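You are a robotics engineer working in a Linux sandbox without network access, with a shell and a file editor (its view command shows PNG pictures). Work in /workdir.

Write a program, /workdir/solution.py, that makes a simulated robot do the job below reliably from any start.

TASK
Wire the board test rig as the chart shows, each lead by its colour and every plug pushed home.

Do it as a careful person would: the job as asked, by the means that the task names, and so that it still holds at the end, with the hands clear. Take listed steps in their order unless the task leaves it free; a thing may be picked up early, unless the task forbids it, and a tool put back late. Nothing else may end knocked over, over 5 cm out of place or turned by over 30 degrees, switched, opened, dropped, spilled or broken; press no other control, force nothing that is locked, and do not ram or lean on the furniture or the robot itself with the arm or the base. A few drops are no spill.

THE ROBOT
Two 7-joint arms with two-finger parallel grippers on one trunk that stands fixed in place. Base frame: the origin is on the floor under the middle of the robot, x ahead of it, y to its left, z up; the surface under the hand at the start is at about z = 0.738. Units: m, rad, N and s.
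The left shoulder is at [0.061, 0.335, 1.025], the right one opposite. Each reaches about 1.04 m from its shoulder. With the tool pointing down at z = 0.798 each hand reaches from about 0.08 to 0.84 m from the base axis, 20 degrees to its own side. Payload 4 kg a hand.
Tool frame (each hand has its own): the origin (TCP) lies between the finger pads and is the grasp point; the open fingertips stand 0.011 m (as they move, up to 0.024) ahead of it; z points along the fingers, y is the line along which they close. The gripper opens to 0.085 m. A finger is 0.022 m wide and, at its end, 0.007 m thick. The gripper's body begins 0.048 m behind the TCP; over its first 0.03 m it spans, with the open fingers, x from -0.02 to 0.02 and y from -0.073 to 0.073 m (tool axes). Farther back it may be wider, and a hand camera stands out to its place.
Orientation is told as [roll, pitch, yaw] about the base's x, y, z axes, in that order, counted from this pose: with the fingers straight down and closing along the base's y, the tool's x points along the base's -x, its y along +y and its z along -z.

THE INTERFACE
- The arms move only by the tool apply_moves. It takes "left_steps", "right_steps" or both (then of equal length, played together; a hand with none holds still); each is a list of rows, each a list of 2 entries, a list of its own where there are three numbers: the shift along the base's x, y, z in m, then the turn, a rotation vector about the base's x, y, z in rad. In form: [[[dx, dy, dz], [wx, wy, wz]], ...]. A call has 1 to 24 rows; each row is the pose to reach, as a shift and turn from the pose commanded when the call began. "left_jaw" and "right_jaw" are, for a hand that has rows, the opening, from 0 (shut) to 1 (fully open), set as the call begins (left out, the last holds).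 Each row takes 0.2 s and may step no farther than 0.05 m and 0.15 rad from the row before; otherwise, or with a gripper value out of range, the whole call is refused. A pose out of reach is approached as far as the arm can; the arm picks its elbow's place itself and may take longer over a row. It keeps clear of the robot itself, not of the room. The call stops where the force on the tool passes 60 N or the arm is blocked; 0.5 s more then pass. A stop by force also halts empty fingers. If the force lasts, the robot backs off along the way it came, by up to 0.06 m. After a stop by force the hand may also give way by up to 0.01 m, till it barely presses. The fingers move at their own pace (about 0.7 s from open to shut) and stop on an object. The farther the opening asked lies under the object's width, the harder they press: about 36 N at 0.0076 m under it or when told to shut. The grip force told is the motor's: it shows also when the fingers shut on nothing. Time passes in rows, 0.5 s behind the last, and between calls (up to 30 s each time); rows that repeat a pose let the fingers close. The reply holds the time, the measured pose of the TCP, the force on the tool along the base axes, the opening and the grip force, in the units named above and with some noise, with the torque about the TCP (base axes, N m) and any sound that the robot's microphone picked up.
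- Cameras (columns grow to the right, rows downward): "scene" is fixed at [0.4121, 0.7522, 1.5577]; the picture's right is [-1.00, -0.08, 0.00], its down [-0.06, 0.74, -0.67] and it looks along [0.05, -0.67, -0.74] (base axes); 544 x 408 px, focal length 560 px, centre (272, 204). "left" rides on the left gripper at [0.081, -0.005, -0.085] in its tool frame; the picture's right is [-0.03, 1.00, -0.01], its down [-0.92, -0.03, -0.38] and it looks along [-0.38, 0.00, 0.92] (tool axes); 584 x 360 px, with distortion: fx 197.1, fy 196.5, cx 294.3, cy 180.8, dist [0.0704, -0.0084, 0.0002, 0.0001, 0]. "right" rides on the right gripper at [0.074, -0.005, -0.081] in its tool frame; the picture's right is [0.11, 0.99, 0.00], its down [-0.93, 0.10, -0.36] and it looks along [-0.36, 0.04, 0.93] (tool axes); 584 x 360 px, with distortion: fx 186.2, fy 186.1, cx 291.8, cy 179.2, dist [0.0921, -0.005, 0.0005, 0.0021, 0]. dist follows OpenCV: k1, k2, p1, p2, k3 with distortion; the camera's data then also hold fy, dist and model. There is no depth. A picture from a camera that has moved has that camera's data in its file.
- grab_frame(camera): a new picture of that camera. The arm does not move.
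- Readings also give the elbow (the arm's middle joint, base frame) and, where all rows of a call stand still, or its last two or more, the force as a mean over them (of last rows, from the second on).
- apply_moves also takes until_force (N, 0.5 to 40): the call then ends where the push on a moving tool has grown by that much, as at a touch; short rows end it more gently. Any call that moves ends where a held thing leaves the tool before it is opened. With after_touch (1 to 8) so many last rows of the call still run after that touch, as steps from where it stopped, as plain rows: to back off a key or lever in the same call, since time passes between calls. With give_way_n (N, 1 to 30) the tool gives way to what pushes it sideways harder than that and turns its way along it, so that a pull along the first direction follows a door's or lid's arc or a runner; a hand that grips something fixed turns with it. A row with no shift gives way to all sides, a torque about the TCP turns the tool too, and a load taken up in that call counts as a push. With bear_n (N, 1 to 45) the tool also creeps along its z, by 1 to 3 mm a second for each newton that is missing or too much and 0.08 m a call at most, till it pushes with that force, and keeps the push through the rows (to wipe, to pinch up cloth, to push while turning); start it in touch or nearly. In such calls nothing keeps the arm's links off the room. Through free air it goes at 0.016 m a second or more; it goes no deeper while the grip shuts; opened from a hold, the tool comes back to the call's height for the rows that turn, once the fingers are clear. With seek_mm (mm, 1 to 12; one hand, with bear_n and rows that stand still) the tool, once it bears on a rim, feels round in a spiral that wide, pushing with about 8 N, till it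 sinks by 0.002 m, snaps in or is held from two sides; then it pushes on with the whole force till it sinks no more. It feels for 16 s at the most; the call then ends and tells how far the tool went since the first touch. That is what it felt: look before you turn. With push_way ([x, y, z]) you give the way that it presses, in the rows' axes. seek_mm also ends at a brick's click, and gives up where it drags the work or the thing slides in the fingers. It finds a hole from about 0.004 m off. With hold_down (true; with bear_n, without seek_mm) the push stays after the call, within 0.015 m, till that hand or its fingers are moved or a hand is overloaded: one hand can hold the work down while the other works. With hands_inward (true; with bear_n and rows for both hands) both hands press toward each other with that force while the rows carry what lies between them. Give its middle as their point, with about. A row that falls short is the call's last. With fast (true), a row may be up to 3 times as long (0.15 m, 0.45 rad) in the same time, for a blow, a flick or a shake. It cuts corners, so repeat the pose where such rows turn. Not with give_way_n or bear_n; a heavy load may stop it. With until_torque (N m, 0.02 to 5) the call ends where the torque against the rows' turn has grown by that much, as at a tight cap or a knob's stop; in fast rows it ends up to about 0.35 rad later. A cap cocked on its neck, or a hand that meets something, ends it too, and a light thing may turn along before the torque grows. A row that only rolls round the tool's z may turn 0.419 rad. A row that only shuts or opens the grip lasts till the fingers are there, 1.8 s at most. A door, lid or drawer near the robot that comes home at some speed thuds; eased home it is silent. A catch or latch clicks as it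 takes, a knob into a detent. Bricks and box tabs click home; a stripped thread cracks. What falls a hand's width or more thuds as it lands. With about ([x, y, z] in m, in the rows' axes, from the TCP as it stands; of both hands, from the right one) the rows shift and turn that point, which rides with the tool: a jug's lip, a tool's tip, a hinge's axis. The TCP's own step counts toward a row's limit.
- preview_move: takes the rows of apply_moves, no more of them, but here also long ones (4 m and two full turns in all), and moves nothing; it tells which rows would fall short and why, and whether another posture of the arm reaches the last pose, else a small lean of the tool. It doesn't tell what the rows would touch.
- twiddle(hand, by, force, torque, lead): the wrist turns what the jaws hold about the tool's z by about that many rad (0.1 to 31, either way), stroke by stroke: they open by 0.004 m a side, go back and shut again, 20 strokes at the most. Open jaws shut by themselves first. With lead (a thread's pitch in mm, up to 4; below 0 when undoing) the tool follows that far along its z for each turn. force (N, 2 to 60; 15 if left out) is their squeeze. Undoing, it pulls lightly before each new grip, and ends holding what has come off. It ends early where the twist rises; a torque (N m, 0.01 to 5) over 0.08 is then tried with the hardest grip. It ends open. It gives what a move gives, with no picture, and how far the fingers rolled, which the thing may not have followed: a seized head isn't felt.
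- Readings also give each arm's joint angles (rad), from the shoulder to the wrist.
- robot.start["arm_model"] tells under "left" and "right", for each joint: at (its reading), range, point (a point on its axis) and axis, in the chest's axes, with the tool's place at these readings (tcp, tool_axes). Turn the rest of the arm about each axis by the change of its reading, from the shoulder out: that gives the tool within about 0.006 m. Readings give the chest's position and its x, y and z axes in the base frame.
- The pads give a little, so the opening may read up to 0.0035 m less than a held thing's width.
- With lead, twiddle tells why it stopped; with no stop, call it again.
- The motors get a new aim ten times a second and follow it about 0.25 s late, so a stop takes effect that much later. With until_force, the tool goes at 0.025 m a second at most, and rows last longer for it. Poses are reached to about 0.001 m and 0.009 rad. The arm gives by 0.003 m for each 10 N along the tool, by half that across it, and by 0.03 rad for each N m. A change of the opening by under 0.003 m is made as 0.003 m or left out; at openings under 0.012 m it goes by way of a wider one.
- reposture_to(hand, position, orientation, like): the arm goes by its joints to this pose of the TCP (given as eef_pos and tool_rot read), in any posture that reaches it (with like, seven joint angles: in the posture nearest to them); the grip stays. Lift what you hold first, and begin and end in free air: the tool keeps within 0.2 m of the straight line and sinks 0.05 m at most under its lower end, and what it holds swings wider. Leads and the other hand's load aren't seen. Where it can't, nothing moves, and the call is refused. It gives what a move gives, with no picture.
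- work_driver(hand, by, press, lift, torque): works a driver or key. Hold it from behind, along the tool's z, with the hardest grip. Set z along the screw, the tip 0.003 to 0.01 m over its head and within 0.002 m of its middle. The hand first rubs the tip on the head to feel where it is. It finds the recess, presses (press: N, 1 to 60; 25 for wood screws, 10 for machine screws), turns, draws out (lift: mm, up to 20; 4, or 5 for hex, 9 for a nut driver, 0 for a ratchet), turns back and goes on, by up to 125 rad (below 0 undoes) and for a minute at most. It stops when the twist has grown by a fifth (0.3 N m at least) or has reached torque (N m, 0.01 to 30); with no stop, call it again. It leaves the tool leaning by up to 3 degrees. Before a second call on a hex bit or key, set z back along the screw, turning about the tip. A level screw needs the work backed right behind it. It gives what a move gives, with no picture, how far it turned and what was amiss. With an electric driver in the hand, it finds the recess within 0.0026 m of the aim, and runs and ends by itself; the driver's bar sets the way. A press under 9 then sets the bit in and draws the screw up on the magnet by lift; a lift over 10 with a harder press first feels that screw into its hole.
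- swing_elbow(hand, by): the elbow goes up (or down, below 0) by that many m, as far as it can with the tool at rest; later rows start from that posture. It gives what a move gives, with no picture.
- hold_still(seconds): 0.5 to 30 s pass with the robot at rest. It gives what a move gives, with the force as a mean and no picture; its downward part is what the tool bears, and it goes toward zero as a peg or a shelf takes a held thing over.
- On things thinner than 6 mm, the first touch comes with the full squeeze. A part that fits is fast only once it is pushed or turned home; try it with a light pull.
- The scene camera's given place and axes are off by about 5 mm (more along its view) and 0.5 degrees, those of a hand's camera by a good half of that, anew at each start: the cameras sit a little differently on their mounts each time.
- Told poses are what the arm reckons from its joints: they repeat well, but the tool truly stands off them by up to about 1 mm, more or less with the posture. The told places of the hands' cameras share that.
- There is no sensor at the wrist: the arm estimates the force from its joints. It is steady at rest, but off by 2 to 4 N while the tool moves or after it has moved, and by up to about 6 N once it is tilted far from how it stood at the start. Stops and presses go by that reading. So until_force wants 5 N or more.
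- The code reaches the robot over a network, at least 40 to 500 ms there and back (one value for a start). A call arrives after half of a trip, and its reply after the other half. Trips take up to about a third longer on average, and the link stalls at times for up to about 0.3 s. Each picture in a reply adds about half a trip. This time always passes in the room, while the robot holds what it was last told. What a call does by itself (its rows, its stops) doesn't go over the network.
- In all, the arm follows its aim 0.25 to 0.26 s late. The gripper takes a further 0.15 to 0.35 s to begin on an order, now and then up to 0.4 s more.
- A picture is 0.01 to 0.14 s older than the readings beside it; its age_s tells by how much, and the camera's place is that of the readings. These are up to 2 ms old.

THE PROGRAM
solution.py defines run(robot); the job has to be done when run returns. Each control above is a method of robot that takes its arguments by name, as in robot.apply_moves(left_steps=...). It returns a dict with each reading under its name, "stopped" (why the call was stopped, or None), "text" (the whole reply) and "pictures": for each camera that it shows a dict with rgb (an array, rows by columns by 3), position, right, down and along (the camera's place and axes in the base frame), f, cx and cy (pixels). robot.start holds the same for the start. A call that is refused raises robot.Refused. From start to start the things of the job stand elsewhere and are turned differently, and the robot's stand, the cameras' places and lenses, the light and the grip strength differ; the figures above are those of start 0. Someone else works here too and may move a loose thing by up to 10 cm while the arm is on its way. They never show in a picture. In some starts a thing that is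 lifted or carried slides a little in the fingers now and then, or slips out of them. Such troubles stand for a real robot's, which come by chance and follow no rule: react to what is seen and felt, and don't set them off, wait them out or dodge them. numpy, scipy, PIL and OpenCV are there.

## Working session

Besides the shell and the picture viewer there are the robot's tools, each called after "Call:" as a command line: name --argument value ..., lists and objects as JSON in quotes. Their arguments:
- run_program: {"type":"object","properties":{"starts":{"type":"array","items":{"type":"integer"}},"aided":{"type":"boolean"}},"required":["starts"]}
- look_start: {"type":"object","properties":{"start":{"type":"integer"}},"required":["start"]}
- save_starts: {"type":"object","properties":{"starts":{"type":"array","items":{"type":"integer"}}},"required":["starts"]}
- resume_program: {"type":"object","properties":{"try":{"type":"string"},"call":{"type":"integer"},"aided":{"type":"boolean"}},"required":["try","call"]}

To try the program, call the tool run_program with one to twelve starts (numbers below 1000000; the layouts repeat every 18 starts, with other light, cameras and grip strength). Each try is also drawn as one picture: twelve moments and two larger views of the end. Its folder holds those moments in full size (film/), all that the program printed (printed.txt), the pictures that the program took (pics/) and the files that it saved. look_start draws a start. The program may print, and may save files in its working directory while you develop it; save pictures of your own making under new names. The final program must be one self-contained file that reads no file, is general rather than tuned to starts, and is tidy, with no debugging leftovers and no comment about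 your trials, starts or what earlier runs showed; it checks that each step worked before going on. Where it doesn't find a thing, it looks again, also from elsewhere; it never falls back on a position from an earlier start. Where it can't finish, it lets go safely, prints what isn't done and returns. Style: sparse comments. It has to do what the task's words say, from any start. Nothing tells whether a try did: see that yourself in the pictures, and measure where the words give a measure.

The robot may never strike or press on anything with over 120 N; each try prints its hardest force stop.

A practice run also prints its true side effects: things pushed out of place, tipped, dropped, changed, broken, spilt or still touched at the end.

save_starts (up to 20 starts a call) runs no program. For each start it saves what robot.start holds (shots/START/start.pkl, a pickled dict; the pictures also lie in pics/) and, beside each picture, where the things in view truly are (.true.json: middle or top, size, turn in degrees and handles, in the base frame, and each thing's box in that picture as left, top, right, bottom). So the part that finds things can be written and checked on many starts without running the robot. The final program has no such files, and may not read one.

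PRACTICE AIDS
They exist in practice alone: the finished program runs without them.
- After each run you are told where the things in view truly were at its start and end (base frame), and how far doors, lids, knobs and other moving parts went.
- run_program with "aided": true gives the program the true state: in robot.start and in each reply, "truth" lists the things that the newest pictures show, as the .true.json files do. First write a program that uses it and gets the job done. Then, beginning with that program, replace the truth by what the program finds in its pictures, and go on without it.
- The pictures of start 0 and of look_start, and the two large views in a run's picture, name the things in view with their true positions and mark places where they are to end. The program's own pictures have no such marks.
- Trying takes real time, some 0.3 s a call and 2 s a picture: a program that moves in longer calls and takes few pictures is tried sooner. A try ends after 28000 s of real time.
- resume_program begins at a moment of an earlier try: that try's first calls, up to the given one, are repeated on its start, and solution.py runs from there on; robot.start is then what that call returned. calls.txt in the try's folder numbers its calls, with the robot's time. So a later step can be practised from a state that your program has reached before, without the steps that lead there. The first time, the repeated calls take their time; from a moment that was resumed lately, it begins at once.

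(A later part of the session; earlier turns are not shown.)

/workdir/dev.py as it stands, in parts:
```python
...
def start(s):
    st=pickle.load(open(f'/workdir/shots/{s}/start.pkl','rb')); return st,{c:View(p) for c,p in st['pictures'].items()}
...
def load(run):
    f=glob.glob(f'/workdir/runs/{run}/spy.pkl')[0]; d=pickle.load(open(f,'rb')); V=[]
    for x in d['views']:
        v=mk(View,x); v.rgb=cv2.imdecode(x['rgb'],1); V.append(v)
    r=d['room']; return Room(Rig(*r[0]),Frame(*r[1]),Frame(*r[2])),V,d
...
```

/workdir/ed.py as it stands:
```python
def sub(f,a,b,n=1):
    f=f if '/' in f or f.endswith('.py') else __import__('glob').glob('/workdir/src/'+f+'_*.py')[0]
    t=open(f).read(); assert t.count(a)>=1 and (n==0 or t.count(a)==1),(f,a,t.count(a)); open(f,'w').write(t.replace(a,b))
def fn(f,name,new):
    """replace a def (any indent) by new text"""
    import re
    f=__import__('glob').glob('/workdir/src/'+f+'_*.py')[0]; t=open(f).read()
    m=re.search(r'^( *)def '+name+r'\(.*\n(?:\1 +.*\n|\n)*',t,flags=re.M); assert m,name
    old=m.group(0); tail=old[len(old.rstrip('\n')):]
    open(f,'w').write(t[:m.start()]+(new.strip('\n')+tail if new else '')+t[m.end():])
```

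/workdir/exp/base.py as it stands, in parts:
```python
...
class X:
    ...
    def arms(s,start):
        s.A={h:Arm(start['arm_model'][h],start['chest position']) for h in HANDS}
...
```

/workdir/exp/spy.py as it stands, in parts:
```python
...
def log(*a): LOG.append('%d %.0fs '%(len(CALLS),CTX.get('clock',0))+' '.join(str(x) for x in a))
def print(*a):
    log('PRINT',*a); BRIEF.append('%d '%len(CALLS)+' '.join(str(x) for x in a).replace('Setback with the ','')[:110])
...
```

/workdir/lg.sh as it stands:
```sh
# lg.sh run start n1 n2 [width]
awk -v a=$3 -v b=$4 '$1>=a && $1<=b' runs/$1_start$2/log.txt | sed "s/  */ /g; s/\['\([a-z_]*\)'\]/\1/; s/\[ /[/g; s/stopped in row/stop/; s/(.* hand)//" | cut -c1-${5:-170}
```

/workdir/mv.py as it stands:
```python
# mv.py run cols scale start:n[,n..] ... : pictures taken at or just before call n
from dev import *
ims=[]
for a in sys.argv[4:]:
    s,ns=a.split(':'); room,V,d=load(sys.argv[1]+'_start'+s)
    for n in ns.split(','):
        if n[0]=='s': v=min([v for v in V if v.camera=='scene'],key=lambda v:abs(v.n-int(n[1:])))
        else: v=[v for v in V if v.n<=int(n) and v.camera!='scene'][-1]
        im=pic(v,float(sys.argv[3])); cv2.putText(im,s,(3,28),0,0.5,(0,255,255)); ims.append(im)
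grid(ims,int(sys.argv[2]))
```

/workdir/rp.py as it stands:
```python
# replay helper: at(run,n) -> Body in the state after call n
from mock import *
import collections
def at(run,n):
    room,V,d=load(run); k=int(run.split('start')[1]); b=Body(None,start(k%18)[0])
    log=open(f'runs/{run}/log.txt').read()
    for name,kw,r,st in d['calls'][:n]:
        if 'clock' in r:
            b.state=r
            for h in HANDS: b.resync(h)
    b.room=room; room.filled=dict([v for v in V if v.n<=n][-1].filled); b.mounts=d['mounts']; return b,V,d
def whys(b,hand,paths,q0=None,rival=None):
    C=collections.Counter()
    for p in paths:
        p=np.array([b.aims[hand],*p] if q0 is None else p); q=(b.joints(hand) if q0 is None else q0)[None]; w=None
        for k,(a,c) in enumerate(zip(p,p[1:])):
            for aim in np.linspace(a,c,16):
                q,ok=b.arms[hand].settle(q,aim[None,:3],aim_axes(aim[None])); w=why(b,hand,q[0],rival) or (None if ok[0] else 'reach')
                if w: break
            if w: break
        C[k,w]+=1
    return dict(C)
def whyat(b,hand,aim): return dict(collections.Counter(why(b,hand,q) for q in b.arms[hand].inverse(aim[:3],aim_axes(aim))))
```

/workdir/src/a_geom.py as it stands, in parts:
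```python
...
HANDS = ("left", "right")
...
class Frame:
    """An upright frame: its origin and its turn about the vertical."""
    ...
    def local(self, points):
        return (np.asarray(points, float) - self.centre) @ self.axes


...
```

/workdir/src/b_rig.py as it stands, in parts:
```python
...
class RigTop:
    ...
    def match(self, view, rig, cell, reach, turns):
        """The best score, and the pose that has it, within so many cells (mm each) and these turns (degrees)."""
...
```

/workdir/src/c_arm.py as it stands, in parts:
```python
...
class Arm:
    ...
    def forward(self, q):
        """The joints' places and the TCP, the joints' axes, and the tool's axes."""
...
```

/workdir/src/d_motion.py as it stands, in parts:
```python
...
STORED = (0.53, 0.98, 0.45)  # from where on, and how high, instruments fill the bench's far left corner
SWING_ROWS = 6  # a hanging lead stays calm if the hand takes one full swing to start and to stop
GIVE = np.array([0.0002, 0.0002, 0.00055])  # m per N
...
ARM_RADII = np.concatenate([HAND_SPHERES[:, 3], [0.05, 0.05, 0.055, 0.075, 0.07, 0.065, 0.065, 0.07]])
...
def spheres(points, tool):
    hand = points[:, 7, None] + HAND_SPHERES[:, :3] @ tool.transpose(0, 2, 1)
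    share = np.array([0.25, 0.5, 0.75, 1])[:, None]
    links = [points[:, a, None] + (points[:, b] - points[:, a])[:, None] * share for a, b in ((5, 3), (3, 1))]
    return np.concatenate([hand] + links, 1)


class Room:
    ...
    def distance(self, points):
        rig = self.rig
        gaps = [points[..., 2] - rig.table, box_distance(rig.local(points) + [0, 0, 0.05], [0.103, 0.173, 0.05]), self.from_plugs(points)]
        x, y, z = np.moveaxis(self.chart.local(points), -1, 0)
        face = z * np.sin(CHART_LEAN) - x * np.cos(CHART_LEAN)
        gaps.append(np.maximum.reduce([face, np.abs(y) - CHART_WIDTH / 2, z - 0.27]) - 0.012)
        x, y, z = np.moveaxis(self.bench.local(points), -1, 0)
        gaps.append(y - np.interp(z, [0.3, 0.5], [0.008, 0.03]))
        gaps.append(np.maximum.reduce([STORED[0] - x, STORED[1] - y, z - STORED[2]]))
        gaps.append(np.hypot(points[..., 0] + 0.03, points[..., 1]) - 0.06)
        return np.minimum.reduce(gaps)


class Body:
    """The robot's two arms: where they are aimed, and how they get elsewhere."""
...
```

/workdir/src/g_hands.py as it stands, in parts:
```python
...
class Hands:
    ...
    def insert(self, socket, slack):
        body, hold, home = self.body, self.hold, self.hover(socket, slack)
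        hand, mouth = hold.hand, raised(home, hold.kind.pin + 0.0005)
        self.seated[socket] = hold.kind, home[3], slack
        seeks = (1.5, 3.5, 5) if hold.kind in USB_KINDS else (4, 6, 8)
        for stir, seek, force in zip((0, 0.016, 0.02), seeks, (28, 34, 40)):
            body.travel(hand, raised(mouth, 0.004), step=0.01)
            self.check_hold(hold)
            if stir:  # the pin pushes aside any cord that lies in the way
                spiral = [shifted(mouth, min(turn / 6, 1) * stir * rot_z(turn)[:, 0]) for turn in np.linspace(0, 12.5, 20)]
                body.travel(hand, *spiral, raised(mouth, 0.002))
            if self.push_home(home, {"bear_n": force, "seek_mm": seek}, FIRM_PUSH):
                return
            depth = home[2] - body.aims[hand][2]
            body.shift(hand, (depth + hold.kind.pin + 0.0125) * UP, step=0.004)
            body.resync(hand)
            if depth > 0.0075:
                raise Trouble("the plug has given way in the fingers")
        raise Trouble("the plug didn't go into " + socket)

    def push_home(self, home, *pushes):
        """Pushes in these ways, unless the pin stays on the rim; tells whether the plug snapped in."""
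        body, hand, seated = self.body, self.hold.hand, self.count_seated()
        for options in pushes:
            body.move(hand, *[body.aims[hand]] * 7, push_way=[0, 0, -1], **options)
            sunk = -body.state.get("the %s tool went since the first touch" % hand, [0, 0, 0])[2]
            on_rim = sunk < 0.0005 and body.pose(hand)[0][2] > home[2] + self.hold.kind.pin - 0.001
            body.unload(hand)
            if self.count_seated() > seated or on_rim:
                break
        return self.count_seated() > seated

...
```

View /workdir/tmp/a.png

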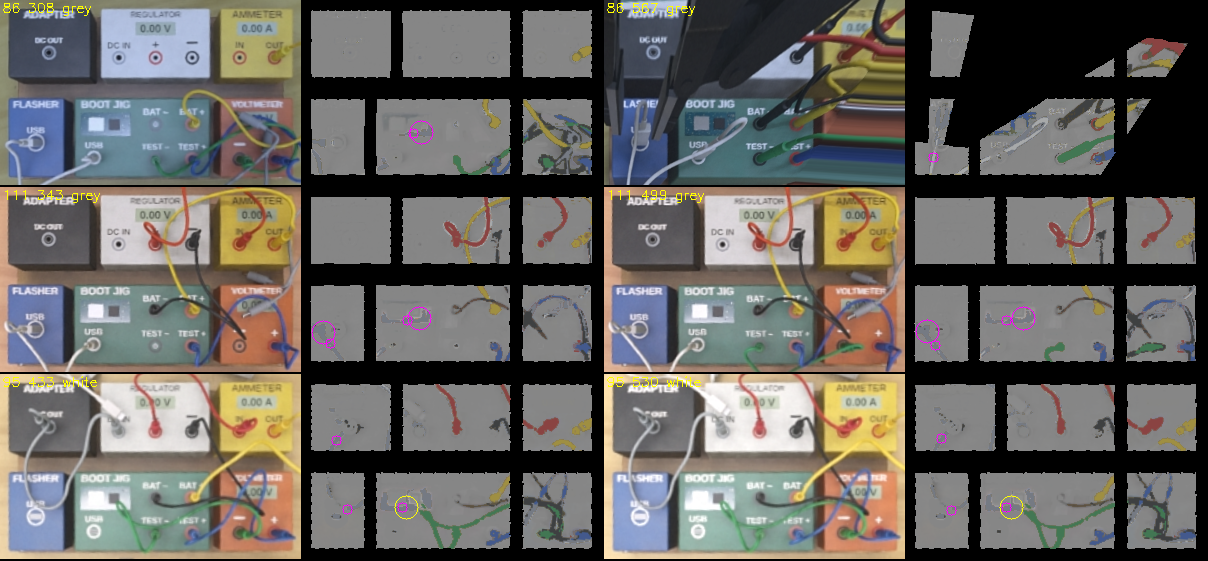

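```bash
cd /workdir && python3 - <<'EOF'
import glob,pickle,re,collections,numpy as np
np.set_printoptions(precision=2,suppress=True)
tot=0; 
for f in sorted(glob.glob('runs/0[234]*/spy.pkl')):
    run=f.split('/')[1]
    if int(run[:3])<26: continue
    try: d=pickle.load(open(f,'rb'))
    except Exception as e: continue
    C=[(i+1,c) for i,c in enumerate(d['calls']) if 'clock' in c[2]]
    rig=d['room'][0]; prev=None; out=[]; sn=0
    for n,c in C:
        r=c[2]; sn+=str(r.get('heard')).count('snap')
        if prev:
            for h in('left','right'):
                if 0.004<prev[h+'_width']<0.019 and prev[h+'_grasp_force']>10 and r[h+'_width']<0.003 and c[1].get(h+'_jaw') in (None,):
                    p=np.array(r[h+'_eef_pos'])-rig[:3]; out.append('%d %s %s %s'%(n,h[0],c[3],p))
        prev=r
    tot+=sn
    for o in out: print(run,o)
print(tot,'snaps')
EOF
```

```text
027_start50 283 r ['lay_aside'] [-0.03 -0.06  0.19]
027_start52 43 r ['pull'] [ 0.18 -0.17  0.03]
031_start52 152 l ['pull'] [-0.06  0.29  0.33]
037_start66 341 l ['pull'] [0.1  0.33 0.05]
037_start71 120 l ['pull'] [-0.03  0.3   0.04]
037_start71 354 l ['pull'] [-0.13  0.29  0.01]
037_start71 454 r ['pick'] [ 0.04 -0.33  0.11]
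038_start85 100 r ['pull'] [ 0.03 -0.34  0.04]
043_start98 226 l ['hand_over'] [-0.07  0.02  0.22]
045_start116 354 r ['pull'] [ 0.01 -0.27  0.01]
045_start86 195 r ['pick'] [-0.05 -0.31  0.09]
631 snaps
```

```bash
cd /workdir && for s in 86 111 95; do grep -E "  drag |  pick |stopped" runs/045_start$s/log.txt | grep -v "sank\|push_home" | awk -v s=$s '$1>440{print s,$0}' | cut -c1-200 | sed 's/  */ /g' | head -16; done; bash lg.sh 045 86 694 699 260
```

```text
86 441 1160s pick right black/banana10 [ 0.6162 -0.2093 0.7408] hd-94 s0.82 0.0236 [0.6359 0.0569 0.786 ]
86 472 1236s drag left grey/cord3 [0.4865 0.2623 0.7377] hd150 s0.76 0.0114 
86 697 1900s ['close_view'] left [0.8784 0.198 1.4604] F [-6.2 -1.7 -4.1] w 0.0258 stopped (left hand): the arm was blocked (hand on something outside); the commanded pose is now the measured one
86 698 1900s PRINT Setback with the grey lead: the left arm was stopped on its way.
86 779 2152s drag left grey/cord3 [0.4697 0.2806 0.7377] hd165 s0.59 0.0174 
86 831 2289s drag left grey/cord3 [0.4467 0.2623 0.7377] hd-180 s0.82 0.0174 
86 870 2391s drag left grey/cord3 [0.4474 0.2628 0.7377] hd-180 s0.80 0.0174 
86 913 2514s drag left grey/cord3 [0.4466 0.2627 0.7377] hd-180 s0.83 0.0174 
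86 961 2646s drag left grey/cord3 [0.4475 0.263 0.7377] hd-180 s0.82 0.0174 
86 996 2748s drag left grey/cord3 [0.4483 0.2625 0.7377] hd-180 s0.78 0.0174 
111 534 1434s drag left grey/cord3 [0.4778 0.1508 0.7481] hd150 s0.76 0.0174 
111 880 2407s drag left grey/cord3 [0.4769 0.1497 0.7481] hd150 s0.77 0.0174 
95 462 1210s drag left white/cord3 [0.632 0.2466 0.7414] hd-120 s0.81 0.0174 
95 750 2134s pick left white/slim6 [0.6217 0.2486 0.7457] hd85 s0.60 0.0205 
95 927 2708s drag left white/cord3 [0.6264 0.258 0.7414] hd-98 s0.67 0.0174 
95 939 2740s pick left white/slim12 [0.5984 0.3141 0.7429] hd-78 s0.92 0.026 
694 1887s take_plug 
694 1887s close_view left grey/barrel10 [0.402 0.2345 0.741 ] hd136 s0.64 
697 1900s close_view left [0.8784 0.198 1.4604] F [-6.2 -1.7 -4.1] w 0.0258 stopped : the arm was blocked (hand on something outside); the commanded pose is now the measured one
698 1900s PRINT Setback with the grey lead: the left arm was stopped on its way.
698 1900s clear_hands
699 1903s clear_hands left [0.8802 0.1974 1.4591] F [-4.1 -0.4 -6.4] w 0.0376 
```

```bash
cd /workdir && python3 - <<'EOF'
import pickle,numpy as np,cv2
np.set_printoptions(precision=2,suppress=True)
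d=pickle.load(open('runs/045_start86/spy.pkl','rb'))
print(np.array(d['room']))
for n in range(692,701):
    c=d['calls'][n]; r=c[2]
    if 'left_eef_pos' in r: print(n+1,c[0],np.array(r['left_eef_pos']),np.array(r['left_tool_rot']),np.array(r['left_joint angles']),np.array(c[1].get('position',0)))
im=cv2.imread('runs/045_start86/film.png'); print(im.shape); cv2.imwrite('tmp/a.png',cv2.resize(im,None,fx=0.7,fy=0.7,interpolation=cv2.INTER_AREA))
EOF
```

```text
[[ 0.6   0.11  0.79 -0.14]
 [ 0.45 -0.52  0.74  0.16]
 [ 0.76  0.18  0.74 -0.11]]
693 apply_moves [0.7  0.33 0.97] [ 0.    0.09 -1.41] [ 0.15  0.9   0.35  0.72 -0.18  1.55 -1.66] 0
695 apply_moves [0.7  0.33 0.97] [ 0.    0.09 -1.41] [ 0.15  0.9   0.35  0.72 -0.18  1.55 -1.66] 0
696 reposture_to [0.89 0.18 1.4 ] [ 1.46 -0.62 -1.98] [-0.04  0.63 -0.14  0.75 -0.92  0.5  -1.23] [0.89 0.18 1.4 ]
697 reposture_to [0.88 0.2  1.46] [ 1.71 -0.84 -2.09] [-0.14  0.59 -0.36  0.83 -1.1   0.29 -1.14] [0.72 0.39 1.62]
699 apply_moves [0.88 0.2  1.46] [ 1.72 -0.83 -2.09] [-0.15  0.6  -0.39  0.83 -1.12  0.27 -1.1 ] 0
700 apply_moves [0.88 0.2  1.46] [ 1.72 -0.83 -2.09] [-0.15  0.6  -0.39  0.83 -1.12  0.27 -1.1 ] 0
701 apply_moves [0.88 0.2  1.46] [ 1.72 -0.83 -2.09] [-0.15  0.6  -0.39  0.83 -1.12  0.27 -1.1 ] 0
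(1000, 1280, 3)
```

View /workdir/tmp/a.png

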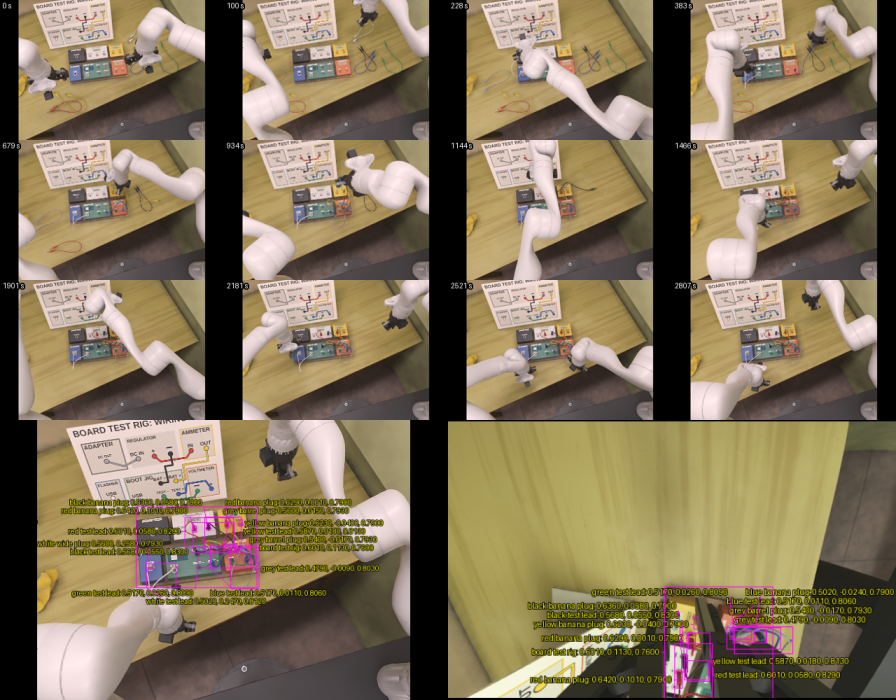

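```bash
cd /workdir && cat > tmp/t.py <<'EOF'
from rp import *
import glob
np.set_printoptions(precision=2,suppress=True,linewidth=200)
b=Body(None,start(0)[0]); P=[];PN=[]; hi=[]
for f in sorted(glob.glob('runs/0[34]*/spy.pkl')):
    d=pickle.load(open(f,'rb')); bench=Frame(*d['room'][1]); C=[c for c in d['calls'] if 'clock' in c[2]]
    for h in HANDS:
        q=np.array([c[2][h+'_joint angles'] for c in C]); rp=np.array([c[0]=='reposture_to' for c in C]); last=rp&~np.roll(rp,-1)
        qq=np.concatenate([q]+[q[:-1][rp[1:]]*(1-s)+q[1:][rp[1:]]*s for s in (.25,.5,.75)])
        S=bench.local(spheres(*b.arms[h].forward(qq)[::2])); S[...,2]+=ARM_RADII; P.append(S.reshape(-1,3)); PN.append(S[:len(q)][~rp|last].reshape(-1,3) if '86' not in f else np.zeros((0,3)))
        hi+=list(b.arms[h].forward(q)[0][rp&~last&np.array([c[1].get('hand')==h for c in C]),7,2]-bench.centre[2])
        if '045_start86' in f and h=='left': print(bench.local(spheres(*b.arms[h].forward(np.array([d['calls'][696][2]['left_joint angles']]))[::2]))[0,[0,1,4,5,12,13,14,15]].T)
for P in (np.concatenate(P),np.concatenate(PN)):
  print('x:',np.arange(-0.1,0.7,0.1))
  for y in np.arange(0.1,1.2,0.2): print(round(y,1),np.array([P[(abs(P[:,1]-y)<0.1)&(abs(P[:,0]-x)<0.05),2].max(initial=0) for x in np.arange(-0.1,0.7,0.1)]))
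print(len(hi),np.percentile(hi,[10,50,75,90,97,100]))
EOF
PYTHONPATH=$PYTHONPATH:.:src python3 tmp/t.py
```

```text
[[0.53 0.52 0.49 0.45 0.49 0.43 0.42 0.43]
 [0.66 0.64 0.71 0.65 0.74 0.77 0.74 0.67]
 [0.74 0.71 0.75 0.68 0.65 0.69 0.65 0.75]]
x: [-0.1  0.   0.1  0.2  0.3  0.4  0.5  0.6]
0.1 [0.79 0.83 0.86 0.91 0.83 0.71 0.72 0.64]
0.3 [0.83 0.89 0.95 0.86 0.82 0.81 0.74 0.58]
0.5 [0.9  0.89 0.93 0.86 0.84 0.77 0.68 0.44]
0.7 [0.95 0.94 0.94 0.94 0.97 0.95 0.93 0.  ]
0.9 [0.92 0.94 0.88 0.94 0.97 0.96 0.71 0.5 ]
1.1 [0.78 0.82 0.8  0.79 0.78 0.64 0.5  0.  ]
x: [-0.1  0.   0.1  0.2  0.3  0.4  0.5  0.6]
0.1 [0.78 0.78 0.79 0.78 0.79 0.64 0.46 0.  ]
0.3 [0.83 0.82 0.86 0.86 0.81 0.79 0.65 0.  ]
0.5 [0.83 0.86 0.87 0.86 0.8  0.7  0.54 0.  ]
0.7 [0.86 0.86 0.86 0.86 0.81 0.7  0.49 0.  ]
0.9 [0.81 0.83 0.86 0.86 0.81 0.64 0.56 0.  ]
1.1 [0.76 0.76 0.8  0.79 0.78 0.64 0.46 0.  ]
230 [0.15 0.27 0.51 0.66 0.74 0.92]
```

```bash
cd /workdir && cat > tmp/e.py <<'EOF'
from ed import *
sub('d','''SWING_ROWS = 6''','''HEADROOM = (0.48, 0.72)  # from this depth on, the space over the bench is free only up to this height
SWING_ROWS = 6''')
sub('d','''        gaps.append(np.hypot(points[..., 0] + 0.03''','''        gaps.append(np.maximum(HEADROOM[0] - x, HEADROOM[1] - z))
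        gaps.append(np.hypot(points[..., 0] + 0.03''')
EOF
PYTHONPATH=$PYTHONPATH:. python3 tmp/e.py
bash lg.sh 045 116 256 306 150 | grep -v " rig \|close_view"; bash lg.sh 045 116 415 456 150 | grep -v " rig \|close_view"
```

```text
258 672s hand_over left [0.6351 -0.1692 1.0014] F [0.3 4.6 1. ] w 0.0101 
261 678s insert BAT + [-0.0696 -0.0395 0.11 ]
264 684s push_home [0.5414 -0.1642 0.817 3.5681 0. 0. ] 
265 690s push_home left [0.5404 -0.1649 0.819 ] F [-0.4 -0.3 1.6] w 0.0101 {'bear_n': 28, 'seek_mm': 4} the left tool went since the first touch: [-0.
266 692s push_home left [0.5409 -0.1646 0.8092] F [-2.5 5.5 34.9] w 0.0101 {'bear_n': 45}
267 693s push_home left [0.5407 -0.1643 0.8092] F [7.8 -6.2 8.2] w 0.0101 
269 696s PRINT Setback with the yellow lead: the plug has given way in the fingers.
269 696s lay_aside
270 698s put_down 0.17
276 709s clear_hands
281 718s check_rig
283 722s finish_lead
283 722s fetch_near [0.419 -0.3865 0.9329] yellow
285 727s take_plug 
285 727s move_aside yellow
285 727s look_around 
289 736s take_plug 
289 736s unplug AMMETER OUT
289 736s regrip AMMETER OUT 
293 747s regrip right [0.5951 -0.2726 0.8175] F [-0.5 1.1 -0.1] w 0.0101 
294 752s unplug right [0.5956 -0.2733 0.8468] F [-0.2 1.8 -0.7] w 0.0101 heard: pop
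294 752s pull [0.5832 -0.2835 1.1328 3.8717 0.5 0. ]
295 764s lay_out 
297 770s insert AMMETER OUT [-0.0269 -0.0296 0.035 ]
300 774s push_home [0.5951 -0.2722 0.817 3.9782 0. 0. ] 
301 778s push_home right [0.5952 -0.2728 0.8174] F [0.3 -1.2 0.2] w 0.0101 {'bear_n': 28, 'seek_mm': 4} the right tool went since the first touch: [0.
301 778s leave_plug AMMETER OUT
306 785s PRINT Setback with the yellow lead: its second plug had to be laid out anew.
306 785s clear_hands
415 1037s insert BAT - [-0.0511 -0.0616 0.11 ]
418 1042s push_home [0.5454 -0.1171 0.817 3.5681 0. 0. ] 
419 1059s push_home left [0.5479 -0.1208 0.8316] F [-2. 3. 9.2] w 0.0101 {'bear_n': 28, 'seek_mm': 4} the left tool went since the first touch: [0.002
421 1062s push_home left [0.541 -0.1223 0.8061] F [-4.5 2.7 24.8] w 0.0096 {'bear_n': 45}
422 1063s push_home left [0.5404 -0.1207 0.8063] F [0.6 -1.5 7.5] w 0.0096 
424 1066s PRINT Setback with the black lead: the plug has given way in the fingers.
424 1066s lay_aside
425 1069s put_down 0.17
427 1076s put_down left [0.4479 -0.3616 0.9247] F [6.9 10.4 1.4] w 0.0096 
428 1078s put_down left [0.4456 -0.3642 0.7823] F [6.4 11. 4. ] w 0.0096 
431 1082s clear_hands
436 1091s check_rig
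438 1095s finish_lead
438 1095s fetch_near [0.4389 -0.3677 0.9329] black
440 1099s take_plug 
443 1106s pick right black/banana10 [0.4746 -0.3579 0.7376] hd-61 s0.87 0.0236 [0.6147 -0.1757 0.7828]
446 1111s pick right [0.4824 -0.3718 0.7567] F [-0.2 0.8 0.4] w 0.0101 
447 1114s hand_over BAT - [-0.0511 -0.0616 0.11 ]
452 1125s hand_over left [0.6452 -0.1203 1.001 ] F [-0.7 2.7 4.5] w 0.0115 
455 1128s PRINT Setback with the black lead: the left hand doesn't hold it as it should.
455 1128s lay_aside
456 1132s put_down 0.17
```

```bash
cd /workdir && cat ih.py; grep -E "^(265|419) " runs/045_start116/log.txt | cut -c100-330;  bash lg.sh 045 114 496 509 330 | grep -E "push_home|hand_over"| cut -c1-300; python3 ih.py 045 6 50 2 116:h257,263,h412,417,h451 114:503
```

```text
# ih.py run cols half scale start:n,n.. : zoom on the held plug in own camera's pictures at or before call n
from dev import *
ims=[]; n,s=int(sys.argv[3]),int(sys.argv[4])
for a in sys.argv[5:]:
    st,ns=a.split(':'); room,V,d=load(sys.argv[1]+'_start'+st)
    for m in ns.split(','):
        tag='hov_at' if m[0]=='h' else 'insert'
        v=[v for v in V if v.n<=int(m.lstrip('h')) and v.tag==tag][-1]
        h,k,nose,lean=v.hold[:4]; k=Kind(*k); p,R=v.poses[h]; ax=np.array([-np.sin(lean),0,np.cos(lean)])
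        pts=v.project(np.array([p+R@(nose+t*ax) for t in (-k.body,0,k.pin)])); c=pts[1].round().astype(int)
        im=cv2.resize(cv2.getRectSubPix(v.rgb,(2*n+1,2*n+1),(float(c[0]),float(c[1])))[...,::-1],None,fx=s,fy=s,interpolation=cv2.INTER_CUBIC)
        im=(255*(im/255.)**0.7).astype(np.uint8)
        for q in pts: cv2.circle(im,tuple(((q-c+n+.5)*s).astype(int)),2,(255,0,255),-1)
        im=im[::-1,::-1].copy(); cv2.putText(im,'%s %d %s'%(st,v.n,v.colour),(2,10),0,0.4,(0,255,255)); ims.append(im)
grid(ims,int(sys.argv[2]))
'seek_mm': 4} the left tool went since the first touch: [-0.0006, -0.0004, -0.0094] stopped in row 7 (left hand): it sank and bears again, or is held from two sides; the commanded pose is now the measured one
 'seek_mm': 4} the left tool went since the first touch: [0.0025, -0.0032, -0.0023]
496 1348s hand_over left [0.5385 0.0365 1.0013] F [-0.3 0.6 0.9] w 0.0101 
504 1366s push_home [0.4786 0.0885 0.8168 4.0681 0. 0. ] 
505 1376s push_home left [0.4829 0.0912 0.8183] F [0.4 0.3 2.6] w 0.0095 {'bear_n': 28, 'seek_mm': 4} the left tool went since the first touch: [0.0034, 0.0027, -0.014] stop 7 : it sank and bears again, or is held from two sides; the commanded pose is now the measured one
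506 1378s push_home left [0.4827 0.091 0.8076] F [-3.2 2.4 40.4] w 0.0095 {'bear_n': 45}
507 1379s push_home left [0.4825 0.0909 0.8079] F [8.3 -5.6 2.7] w 0.0095 
```

View /workdir/tmp/a.png

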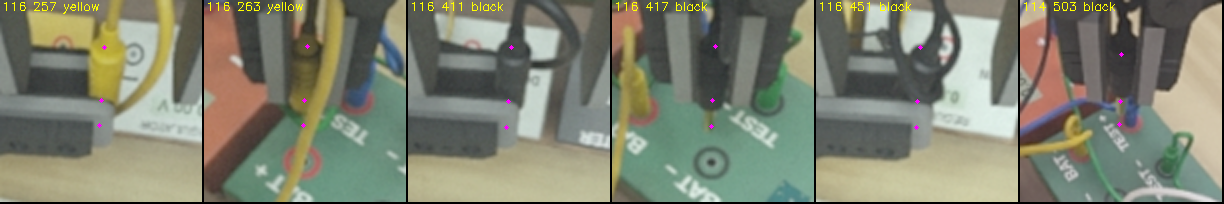

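```bash
cd /workdir && cat > ps.py <<'EOF'
# ps.py GLOB.. : pushes that didn't snap at once
import re,glob,sys,pickle,numpy as np,collections
np.set_printoptions(precision=1,suppress=True)
ok=collections.defaultdict(list)
for f in sorted(sum([glob.glob('runs/%s/log.txt'%g) for g in sys.argv[1:]],[])):
    C=pickle.load(open(f.replace('log.txt','spy.pkl'),'rb')); V=C['views']; C=C['calls']; cur=None
    for l in open(f):
        m=re.match(r'(\d+) \S+ +insert (.*?) \[',l)
        if m: cur=dict(n=int(m[1]),s=m[2],t=[])
        m=re.match(r'\d+ \S+ +push_home \[ *(\S+) +(\S+) +(\S+) +(\S+) +(\S+)',l)
        if m: home=np.array([float(x) for x in m.groups()])
        m=re.match(r"(\d+) \S+ +\['push_home'\] (\w+) .*bear_n",l)
        if m and cur:
            n=int(m[1]); _,kw,r,_=C[n-1]; h=m[2]; p=[c[2] for c in C[:n-1] if 'clock' in c[2]][-1]; c,s=np.cos(home[3]),np.sin(home[3]); R=np.array([[c,-s,0],[s,c,0],[0,0,1]])
            cur['t'].append(('S' if 'seek_mm' in kw else 'F',(r[h+'_eef_pos']-home[:3])@R*1000,r.get('the %s tool went since the first touch'%h,[0,0,0])[2]*1000,r['clock']-p['clock'],(r[h+'_width']-p[h+'_width'])*1000,'snap' in str(r.get('heard')),h,home[4]))
        if cur and ('leave_plug' in l or 'PRINT' in l):
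            t=cur['t']; k='usb' if 'USB' in cur['s'] else 'dc' if 'DC' in cur['s'] else 'ban'
            if t:
                ok[k].append((len(t),t[-1][5],t[0][1][2],t[0][7]))
                if len(t)>2 or not t[-1][5]:
                    if k!='usb' or f>'runs/042': print(f[5:8],f.split('start')[1][:-8],cur['n'],cur['s'][:7],t[0][6][0],t[0][7],'|'.join('%s%s w%.0f %.0fs%s%s'%(a[0],str(a[1].round().astype(int)),a[2],a[3],' dw%.1f'%a[4] if abs(a[4])>.25 else '','!'*a[5]) if a[0]=='S' else 'F%.0f%s'%(a[1][2],'!'*a[5]) for a in t[:4]),'OK'*t[-1][5])
            cur=None
for k,v in ok.items():
    v=np.array(v,float); print(k,len(v),'at once',((v[:,0]==1)&(v[:,1]==1)).sum(),np.percentile(v[(v[:,0]==1)&(v[:,1]==1),2],[0,10,50,90,100]),'firm',np.sort(v[(v[:,0]==2)&(v[:,1]==1),2]),'lean',(v[:,3]>0).sum())
EOF
python3 ps.py '03[78]_*' '04[1-5]_*' | sed 's/  */ /g; s/\[ /[/g'
```

```text
037 58 465 DC IN r 0.0 S[-4 1 3] w-3 18s|F1|S[1 0 -5] w-11 14s! OK
038 77 191 TEST - l 0.0 S[2 3 -7] w-23 8s dw-1.0|F-10|S[-6 -4 -10] w-1 19s dw1.0|F-11 
038 83 311 VOLTMET l 0.0 S[2 0 1] w-10 4s|F-6|S[2 0 -8] w-13 5s! OK
043 93 337 DC OUT r 0.22 S[-2 1 3] w-4 18s dw0.3|F2|S[6 11 -10] w-18 20s dw-0.3|F-10 
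043 93 389 DC OUT r 0.22 S[-3 1 2] w-5 18s dw-0.3|F1|S[-4 0 0] w-6 7s dw0.3|F-0 
043 93 436 DC OUT r 0.22 S[4 2 -10] w-16 9s|F-10|S[3 -7 -9] w-0 19s|F-11 
043 93 484 DC OUT r 0.44 S[-3 0 -1] w-6 8s|F-1|S[0 0 -6] w-9 6s! OK
043 93 520 DC OUT l 0.0 S[-3 1 3] w-5 11s|F1|S[-2 1 1] w-5 14s|F-1 OK
043 93 626 TEST - l 0.0 S[-5 0 10] w-6 7s|F5|S[-4 0 0] w-10 7s|F-3 OK
043 94 382 BAT - l 0.0 S[5 3 -7] w-25 12s|F-9|S[0 -5 -7] w0 19s|F-8 
043 96 242 VOLTMET l 0.0 S[0 3 -8] w-3 20s dw-0.3|F-9|S[-1 0 20] w0 1s 
043 96 474 TEST - l 0.0 S[-7 0 11] w-7 18s dw0.3|F-4|S[-3 4 -9] w-4 19s|F-11 
043 97 86 JIG USB r 0.0 S[1 0 5] w0 18s|F4|S[-2 0 -1] w-6 6s! OK
043 98 226 TEST + l 0.0 S[-2 -5 -10] w-3 19s|F-10|S[6 -2 -10] w-3 19s|F-11 
043 98 503 FLASHER l 0.0 S[0 0 16] w-0 17s|S[8 -1 8] w-3 17s|F6|S[3 7 7] w-0 17s 
043 98 557 FLASHER r 0.0 S[0 0 7] w0 18s|F7|S[-8 0 4] w-3 17s|F1 OK
043 99 247 BAT + l 0.0 S[0 -1 2] w-18 3s|F-4|S[0 0 -4] w-10 5s! OK
044 71 59 JIG USB l 0.0 S[0 1 7] w-1 17s|F0|S[-3 0 -6] w-6 7s! OK
045 100 217 TEST - l 0.0 S[-1 0 2] w-9 4s|F-8|S[-2 0 -7] w-9 5s! OK
045 114 79 JIG USB r 0.0 S[0 0 5] w0 18s|F3|S[2 0 -4] w-7 8s! OK
045 114 499 BAT - l 0.0 S[-5 2 2] w-14 10s|F-9 
045 116 261 BAT + l 0.0 S[1 0 2] w-9 6s|F-8 
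045 116 415 BAT - l 0.0 S[-1 4 15] w-2 17s|F-11 
ban 342 at once 315 [-3.4 -1.7 -0.4 0.9 8.4] firm [0.1 1.4 2.2 2.7 3.1 3.3 3.5 3.9 4.5 4.7 5.1 5.6 6.2 8.9
 11.9] lean 21
usb 78 at once 20 [-7.1 -3.8 -1.6 -0.5 0. ] firm [-1.4 -1. 0.5 0.7 1. 1.3 1.7 2.2 2.3 2.4 2.6 2.9 3.2 3.3
 3.3 3.8 3.8 3.9 3.9 4.1 4.2 4.2 4.2 4.2 4.2 4.4 4.4 4.6
 4.6 4.7 4.9 4.9 5. 5.1 5.3 5.5 5.5 6.2 6.4 6.5 7. 7.3
 7.4 7.4 7.7 8.1] lean 1
dc 61 at once 54 [-3.8 -2.9 -1. 0.4 5. ] firm [4.] lean 17
```

```bash
cd /workdir && sed -i 's/if depth > 0.0075:/if depth > 0.0088:/' src/g_hands.py; bash lg.sh 045 116 490 505 130 | grep -v " rig "; bash lg.sh 045 116 575 650 130 | grep -v " rig \|push_home" | head -40; python3 mv.py 045 3 0.7 116:285,503,593
```

```text
491 1210s check_rig
493 1214s begin_lead
493 1214s look_around 
497 1223s take_plug 
497 1223s close_view right white/slim6 [0.6402 -0.3426 0.7388] hd121 s0.84 
500 1239s close_view right white/wide8 [0.6355 -0.3434 0.7408] hd-51 s0.84 
503 1246s pick right white/wide8 [0.6361 -0.3417 0.7408] hd127 s0.88 0.0225 
504 1246s PRINT Setback with the white lead: the right arm finds no clear way on.
504 1246s clear_hands
577 1431s leave_plug DC IN
582 1438s begin_lead
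582 1438s look_around 
587 1448s take_plug 
587 1448s close_view right white/slim6 [0.6627 -0.3982 0.7388] hd87 s0.87 
591 1464s close_view right white/slim6 [0.6404 -0.3427 0.7388] hd120 s0.81 
593 1468s pick right white/wide8 [0.6347 -0.3431 0.7408] hd129 s0.72 0.0225 
594 1468s PRINT Setback with the white lead: the right arm finds no clear way on.
594 1468s clear_hands
601 1483s check_rig
603 1487s begin_lead
603 1487s look_around 
607 1494s take_plug 
607 1494s close_view right white/slim6 [0.6627 -0.3983 0.7388] hd87 s0.86 
610 1504s fetch_near [0.6627 -0.3983 0.7388] white
613 1512s take_plug 
613 1512s move_aside white
613 1512s close_view right white/cord3 [0.6698 -0.4662 0.7345] hd105 s0.88 
616 1526s drag right white/cord3 [0.6685 -0.4649 0.7345] hd105 s0.86 0.0174 
619 1532s drag right [0.6676 -0.4624 0.7559] F [-1.3 0.2 0.2] w 0.0012 
625 1546s take_plug 
625 1546s close_view right white/slim6 [0.7206 -0.4466 0.7388] hd75 s0.89 
628 1554s pick right white/slim6 [0.7192 -0.4478 0.7388] hd76 s0.89 0.0205 
631 1559s pick right [0.7228 -0.4348 0.7566] F [-0.8 0.5 0.8] w 0.0067 
631 1559s pull [0.7225 -0.4347 0.7872 4.4652 0. 0. ] [0.7225 -0.4347 0.8172 4.4652 0. 0. ] [0.663 -0.4253 0.9352 3.5004 0. 0. ] [0
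632 1578s hand_over JIG USB [0.0105 0.0386 0.035 ]
637 1590s hand_over left [0.5557 -0.1096 1.209 ] F [0.2 4.5 1.9] w 0.0125 
640 1596s lay_out 
642 1602s insert JIG USB [0.0105 0.0386 0.035 ]
649 1629s leave_plug JIG USB
```

View /workdir/tmp/a.png

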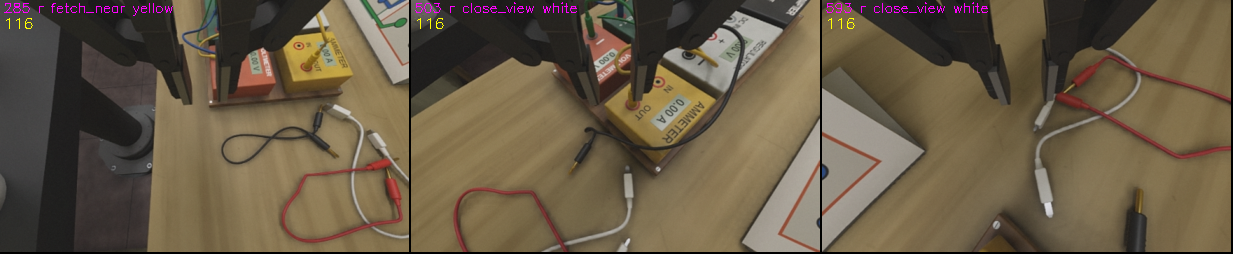

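```bash
cd /workdir && cat src/b_rig.py
```

```text
from a_geom import *

# The rig in its own frame (mm): x away from the reader of its labels, y to the left.
MODULES = {
    "adapter": ((18, 100, 72, 170), (60, 60, 66)),
    "regulator": ((18, 100, -72, 60), (185, 187, 192)),
    "ammeter": ((18, 100, -170, -84), (190, 165, 55)),
    "flasher": ((-100, -6, 104, 170), (70, 100, 170)),
    "jig": ((-100, -6, -72, 92), (75, 125, 110)),
    "voltmeter": ((-100, -6, -170, -84), (200, 105, 70)),
}
RED, BLACK, GREY, WHITE = (185, 55, 55), (45, 45, 48), (135, 138, 150), (230, 230, 235)
# Socket: place, module, ring colour, ring radius.
SOCKETS = {
    "DC OUT": ((48, 122), "adapter", GREY, 7.1),
    "DC IN": ((42, 38), "regulator", GREY, 7.1),
    "REGULATOR +": ((42, -6), "regulator", RED, 7.1),
    "REGULATOR -": ((42, -50), "regulator", BLACK, 7.1),
    "AMMETER IN": ((42, -107), "ammeter", RED, 7.1),
    "AMMETER OUT": ((42, -149), "ammeter", RED, 7.1),
    "FLASHER USB": ((-60, 138), "flasher", WHITE, 9.4),
    "JIG USB": ((-78, 68), "jig", WHITE, 7.1),
    "BAT -": ((-38, -6), "jig", BLACK, 7.1),
    "BAT +": ((-38, -50), "jig", RED, 7.1),
    "TEST -": ((-80, -6), "jig", BLACK, 7.1),
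    "TEST +": ((-80, -50), "jig", RED, 7.1),
    "VOLTMETER -": ((-80, -107), "voltmeter", BLACK, 7.1),
    "VOLTMETER +": ((-80, -149), "voltmeter", RED, 7.1),
}
RIG_HEIGHT = 0.050
NOMINAL_TABLE = 0.738


class Rig(Frame):
    """The rig's frame lies in the middle of its modules' tops."""

    def __init__(self, x, y, z, yaw):
        super().__init__(x, y, z, yaw)
        self.top, self.table = z, z - RIG_HEIGHT

    def socket(self, name):
        return self.world([*np.divide(SOCKETS[name][0], 1000), 0])


def plane_grid(centre, half_x, half_y, step, yaw=0.0):
    u = np.arange(-round(half_x / step), round(half_x / step) + 1) * step
    v = np.arange(-round(half_y / step), round(half_y / step) + 1) * step
    grid = np.stack(np.broadcast_arrays(u[:, None], v[None], 0.0), -1)
    return grid @ rot_z(yaw).T + centre


def log_colour(rgb):
    """Log brightness and two log colour differences."""
    r, g, b = np.moveaxis(np.log(np.asarray(rgb, np.float32) + 12), -1, 0)
    return np.stack([(r + g + b) / 3, r - g, (r + g) / 2 - b], -1)


def spot_rig(view):
    """Coarse pose of the rig from the colours of its modules, with a score up to 1."""
    step, z = 0.005, NOMINAL_TABLE + RIG_HEIGHT
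    want = log_colour([colour for _, colour in MODULES.values()])
    want -= want.mean(0)
    best = (0.0, None)
    for yaw in np.radians(np.arange(-75, 76, 2.0)):
        grid = plane_grid(np.array([0.5, 0, z]), 0.36, 0.5, step, yaw)
        rgb, seen = view.sample(grid)
        image = log_colour(rgb)
        means, spread, inside = [], 0, 1
        for (x0, x1, y0, y1), _ in MODULES.values():
            size = (int((y1 - y0) / 1000 / step) | 1, int((x1 - x0) / 1000 / step) | 1)
            shift = (-round((x0 + x1) / 2000 / step), -round((y0 + y1) / 2000 / step))
            mean = cv2.blur(image, size)
            means.append(np.roll(mean, shift, (0, 1)))
            spread = spread + np.roll((cv2.blur(image ** 2, size) - mean ** 2).sum(-1), shift, (0, 1))
            inside = inside * np.roll(seen, shift, (0, 1))
        means = np.array(means) - np.mean(means, 0)
        energy = ((means ** 2).sum((0, 3)) + spread + 0.02) * (want ** 2).sum()
        score = inside * np.einsum("mijc,mc->ij", means, want) / np.sqrt(energy)
        at = np.unravel_index(score.argmax(), score.shape)
        if score[at] > best[0]:
            best = (score[at], Rig(*grid[at], yaw))
    return best


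def peak(score):
    """Place of a map's highest value, finer than its cells, and that value."""
    i, j = np.unravel_index(score.argmax(), score.shape)
    if not (0 < i < score.shape[0] - 1 and 0 < j < score.shape[1] - 1):
        return np.array([i, j], float), -1.0
    fine = [0.5 * (a - c) / min(a - 2 * b + c, -1e-9) for a, b, c in (score[i - 1:i + 2, j], score[i, j - 1:j + 2])]
    return np.array([i, j]) + fine, score[i, j]


def find_ring(view, rig, name, reach):
    """Where a socket's ring shows in the plane of the tops, and how well it matches."""
    _, module, colour, radius = SOCKETS[name]
    step = 0.0003
    half = round((radius + 3.2) / 1000 / step)
    size = half * step + reach
    grid = plane_grid(rig.socket(name), size, size, step)
    rgb, seen = view.sample(grid)
    if seen.mean() < 0.8:
        return rig.socket(name), -1.0
    image = rgb.astype(np.float32) @ unit(np.subtract(colour, MODULES[module][1])).astype(np.float32)
    off = np.abs(np.hypot(*np.mgrid[-half:half + 1, -half:half + 1]) * step * 1000 - radius)
    ring = np.exp(-0.5 * (off / 1.3) ** 2).astype(np.float32)
    score = cv2.matchTemplate(image, ring, cv2.TM_CCOEFF_NORMED, mask=(off < 2.8).astype(np.float32))
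    at, value = peak(np.nan_to_num(score, nan=0, posinf=0, neginf=0))
    return grid[half, half] + [*(at * step), 0], value


def find_rings(view, rig, reach):
    """Pixels of the sockets that show clearly."""
    found = {}
    for name in SOCKETS:
        point, score = find_ring(view, rig, name, reach)
        if score > 0.6:
            found[name] = view.project(point)
    return found


def corrected(view, mount):
    """The view with its camera shifted and turned on its mount, in the camera's own axes."""
    other = object.__new__(View)
    other.__dict__.update(view.__dict__, pos=view.pos + view.axes @ mount[:3], axes=view.axes @ rot(mount[3:]))
    return other


def adjust(rig, shots):
    """Fits the rig's pose and both cameras' mounts to the rings in (hand, view, rings) shots."""
    def unpack(x):
        return Rig(*x[:4]), dict(zip(HANDS, x[4:16].reshape(2, 6))), x[16:].reshape(-1, 6)

    def residuals(x):
        fit, mounts, play = unpack(x)
        out = [(x[4:16].reshape(2, 6) / [0.004, 0.004, 0.005, 0.006, 0.006, 0.006]).ravel() * 0.3,
               (play / [0.0004, 0.0004, 0.0004, 0.001, 0.001, 0.001]).ravel() * 0.3]
        for (hand, view, rings), extra in zip(shots, play):
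            points = np.array([fit.socket(name) for name in rings])
            out.append((corrected(view, mounts[hand] + extra).project(points) - list(rings.values())).ravel())
        return np.concatenate(out)

    start = np.concatenate([rig.centre, [rig.yaw], np.zeros(12 + 6 * len(shots))])
    return unpack(least_squares(residuals, start, loss="soft_l1", f_scale=0.5, x_scale=0.001).x)


def agreement(image, seen, pattern, known):
    """Correlation of a colour pattern with a picture at every shift, over what both show, and how many cells that is."""
    def slide(a, b):
        return cv2.matchTemplate((a * seen).astype(np.float32), (b * known).astype(np.float32), cv2.TM_CCORR)

    count = np.maximum(slide(1, 1), 1)
    product, own, wanted = 0, slide((image ** 2).sum(-1), 1), slide(1, (pattern ** 2).sum(-1))
    for a, b in zip(cv2.split(image), cv2.split(pattern)):
        sum_a, sum_b = slide(a, 1), slide(1, b)
        product, own, wanted = product + slide(a, b) - sum_a * sum_b / count, own - sum_a ** 2 / count, wanted - sum_b ** 2 / count
    return product / np.sqrt((np.abs(own) + 0.002 * count) * (np.abs(wanted) + 0.002 * count)), count


class RigTop:
    """A picture of the empty rig from above, to tell later where it stands and which sockets show."""

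    def __init__(self, views, rig):
        grid = plane_grid(0, 0.1, 0.17, 0.001)
        x, y, _ = grid.transpose(2, 0, 1) * 1000
        faces = np.any([(x0 < x) & (x < x1) & (y0 < y) & (y < y1) for (x0, x1, y0, y1), _ in MODULES.values()], 0)
        self.image, weights = np.zeros(grid.shape, np.float32), np.zeros(x.shape)
        for view in views:
            image, seen = self.flat(view, rig.world(grid))
            if (seen & faces & (weights > 0)).any():
                image -= np.median((image - self.image)[seen & faces & (weights > 0)], 0)
            weight = seen * faces * ((view.pos[2] - rig.top) / ((rig.world(grid) - view.pos) ** 2).sum(-1)) ** 6
            weights += weight
            self.image += (image - self.image) * (weight / np.maximum(weights, 1e-9))[..., None]
        self.known = weights > 0

    @staticmethod
    def flat(view, points):
        rgb, seen = view.sample(points)
        return log_colour(rgb) - np.float32([4.8, 0, 0]), seen & view.past_fingers(points - view.pos)

    def match(self, view, rig, cell, reach, turns):
        """The best score, and the pose that has it, within so many cells (mm each) and these turns (degrees)."""
        pattern, best = cv2.blur(self.image, (cell, cell))[::cell, ::cell], (0.0, rig)
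        for yaw in rig.yaw + np.radians(turns):
            points = plane_grid(rig.centre, 0.1 + reach * cell / 1000, 0.17 + reach * cell / 1000, cell / 1000, yaw)
            score, count = agreement(*self.flat(view, points), pattern, self.known[::cell, ::cell])
            at, value = peak(score * np.minimum(count * cell ** 2 / 9000, 1))
            if value > best[0]:
                best = value, Rig(*rig.centre + rot_z(yaw) @ [*(at - reach) * cell / 1000, 0], yaw)
        return best

    def locate(self, view, rig):
        """How well the rig shows in a picture, and its pose."""
        near, far = [self.match(view, start, 1, 7, np.arange(-2, 2.1, 0.5))
                     for start in (rig, self.match(view, rig, 5, 30, np.arange(-39, 40, 3))[1])]
        return far if far[0] > near[0] + 0.02 else near

    def bareness(self, view, rig, name):
        """How much a socket looks as it did when empty, up to 1."""
        x, y = np.add(SOCKETS[name][0], (100, 170))
        around = np.s_[x - 9:x + 10, y - 9:y + 10]
        score, count = agreement(*self.flat(view, plane_grid(rig.socket(name), 0.012, 0.012, 0.001, rig.yaw)),
                                 self.image[around], self.known[around] & (np.hypot(*np.mgrid[-9:10, -9:10]) < 9.5))
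        return (score * (count > 250)).max()
```

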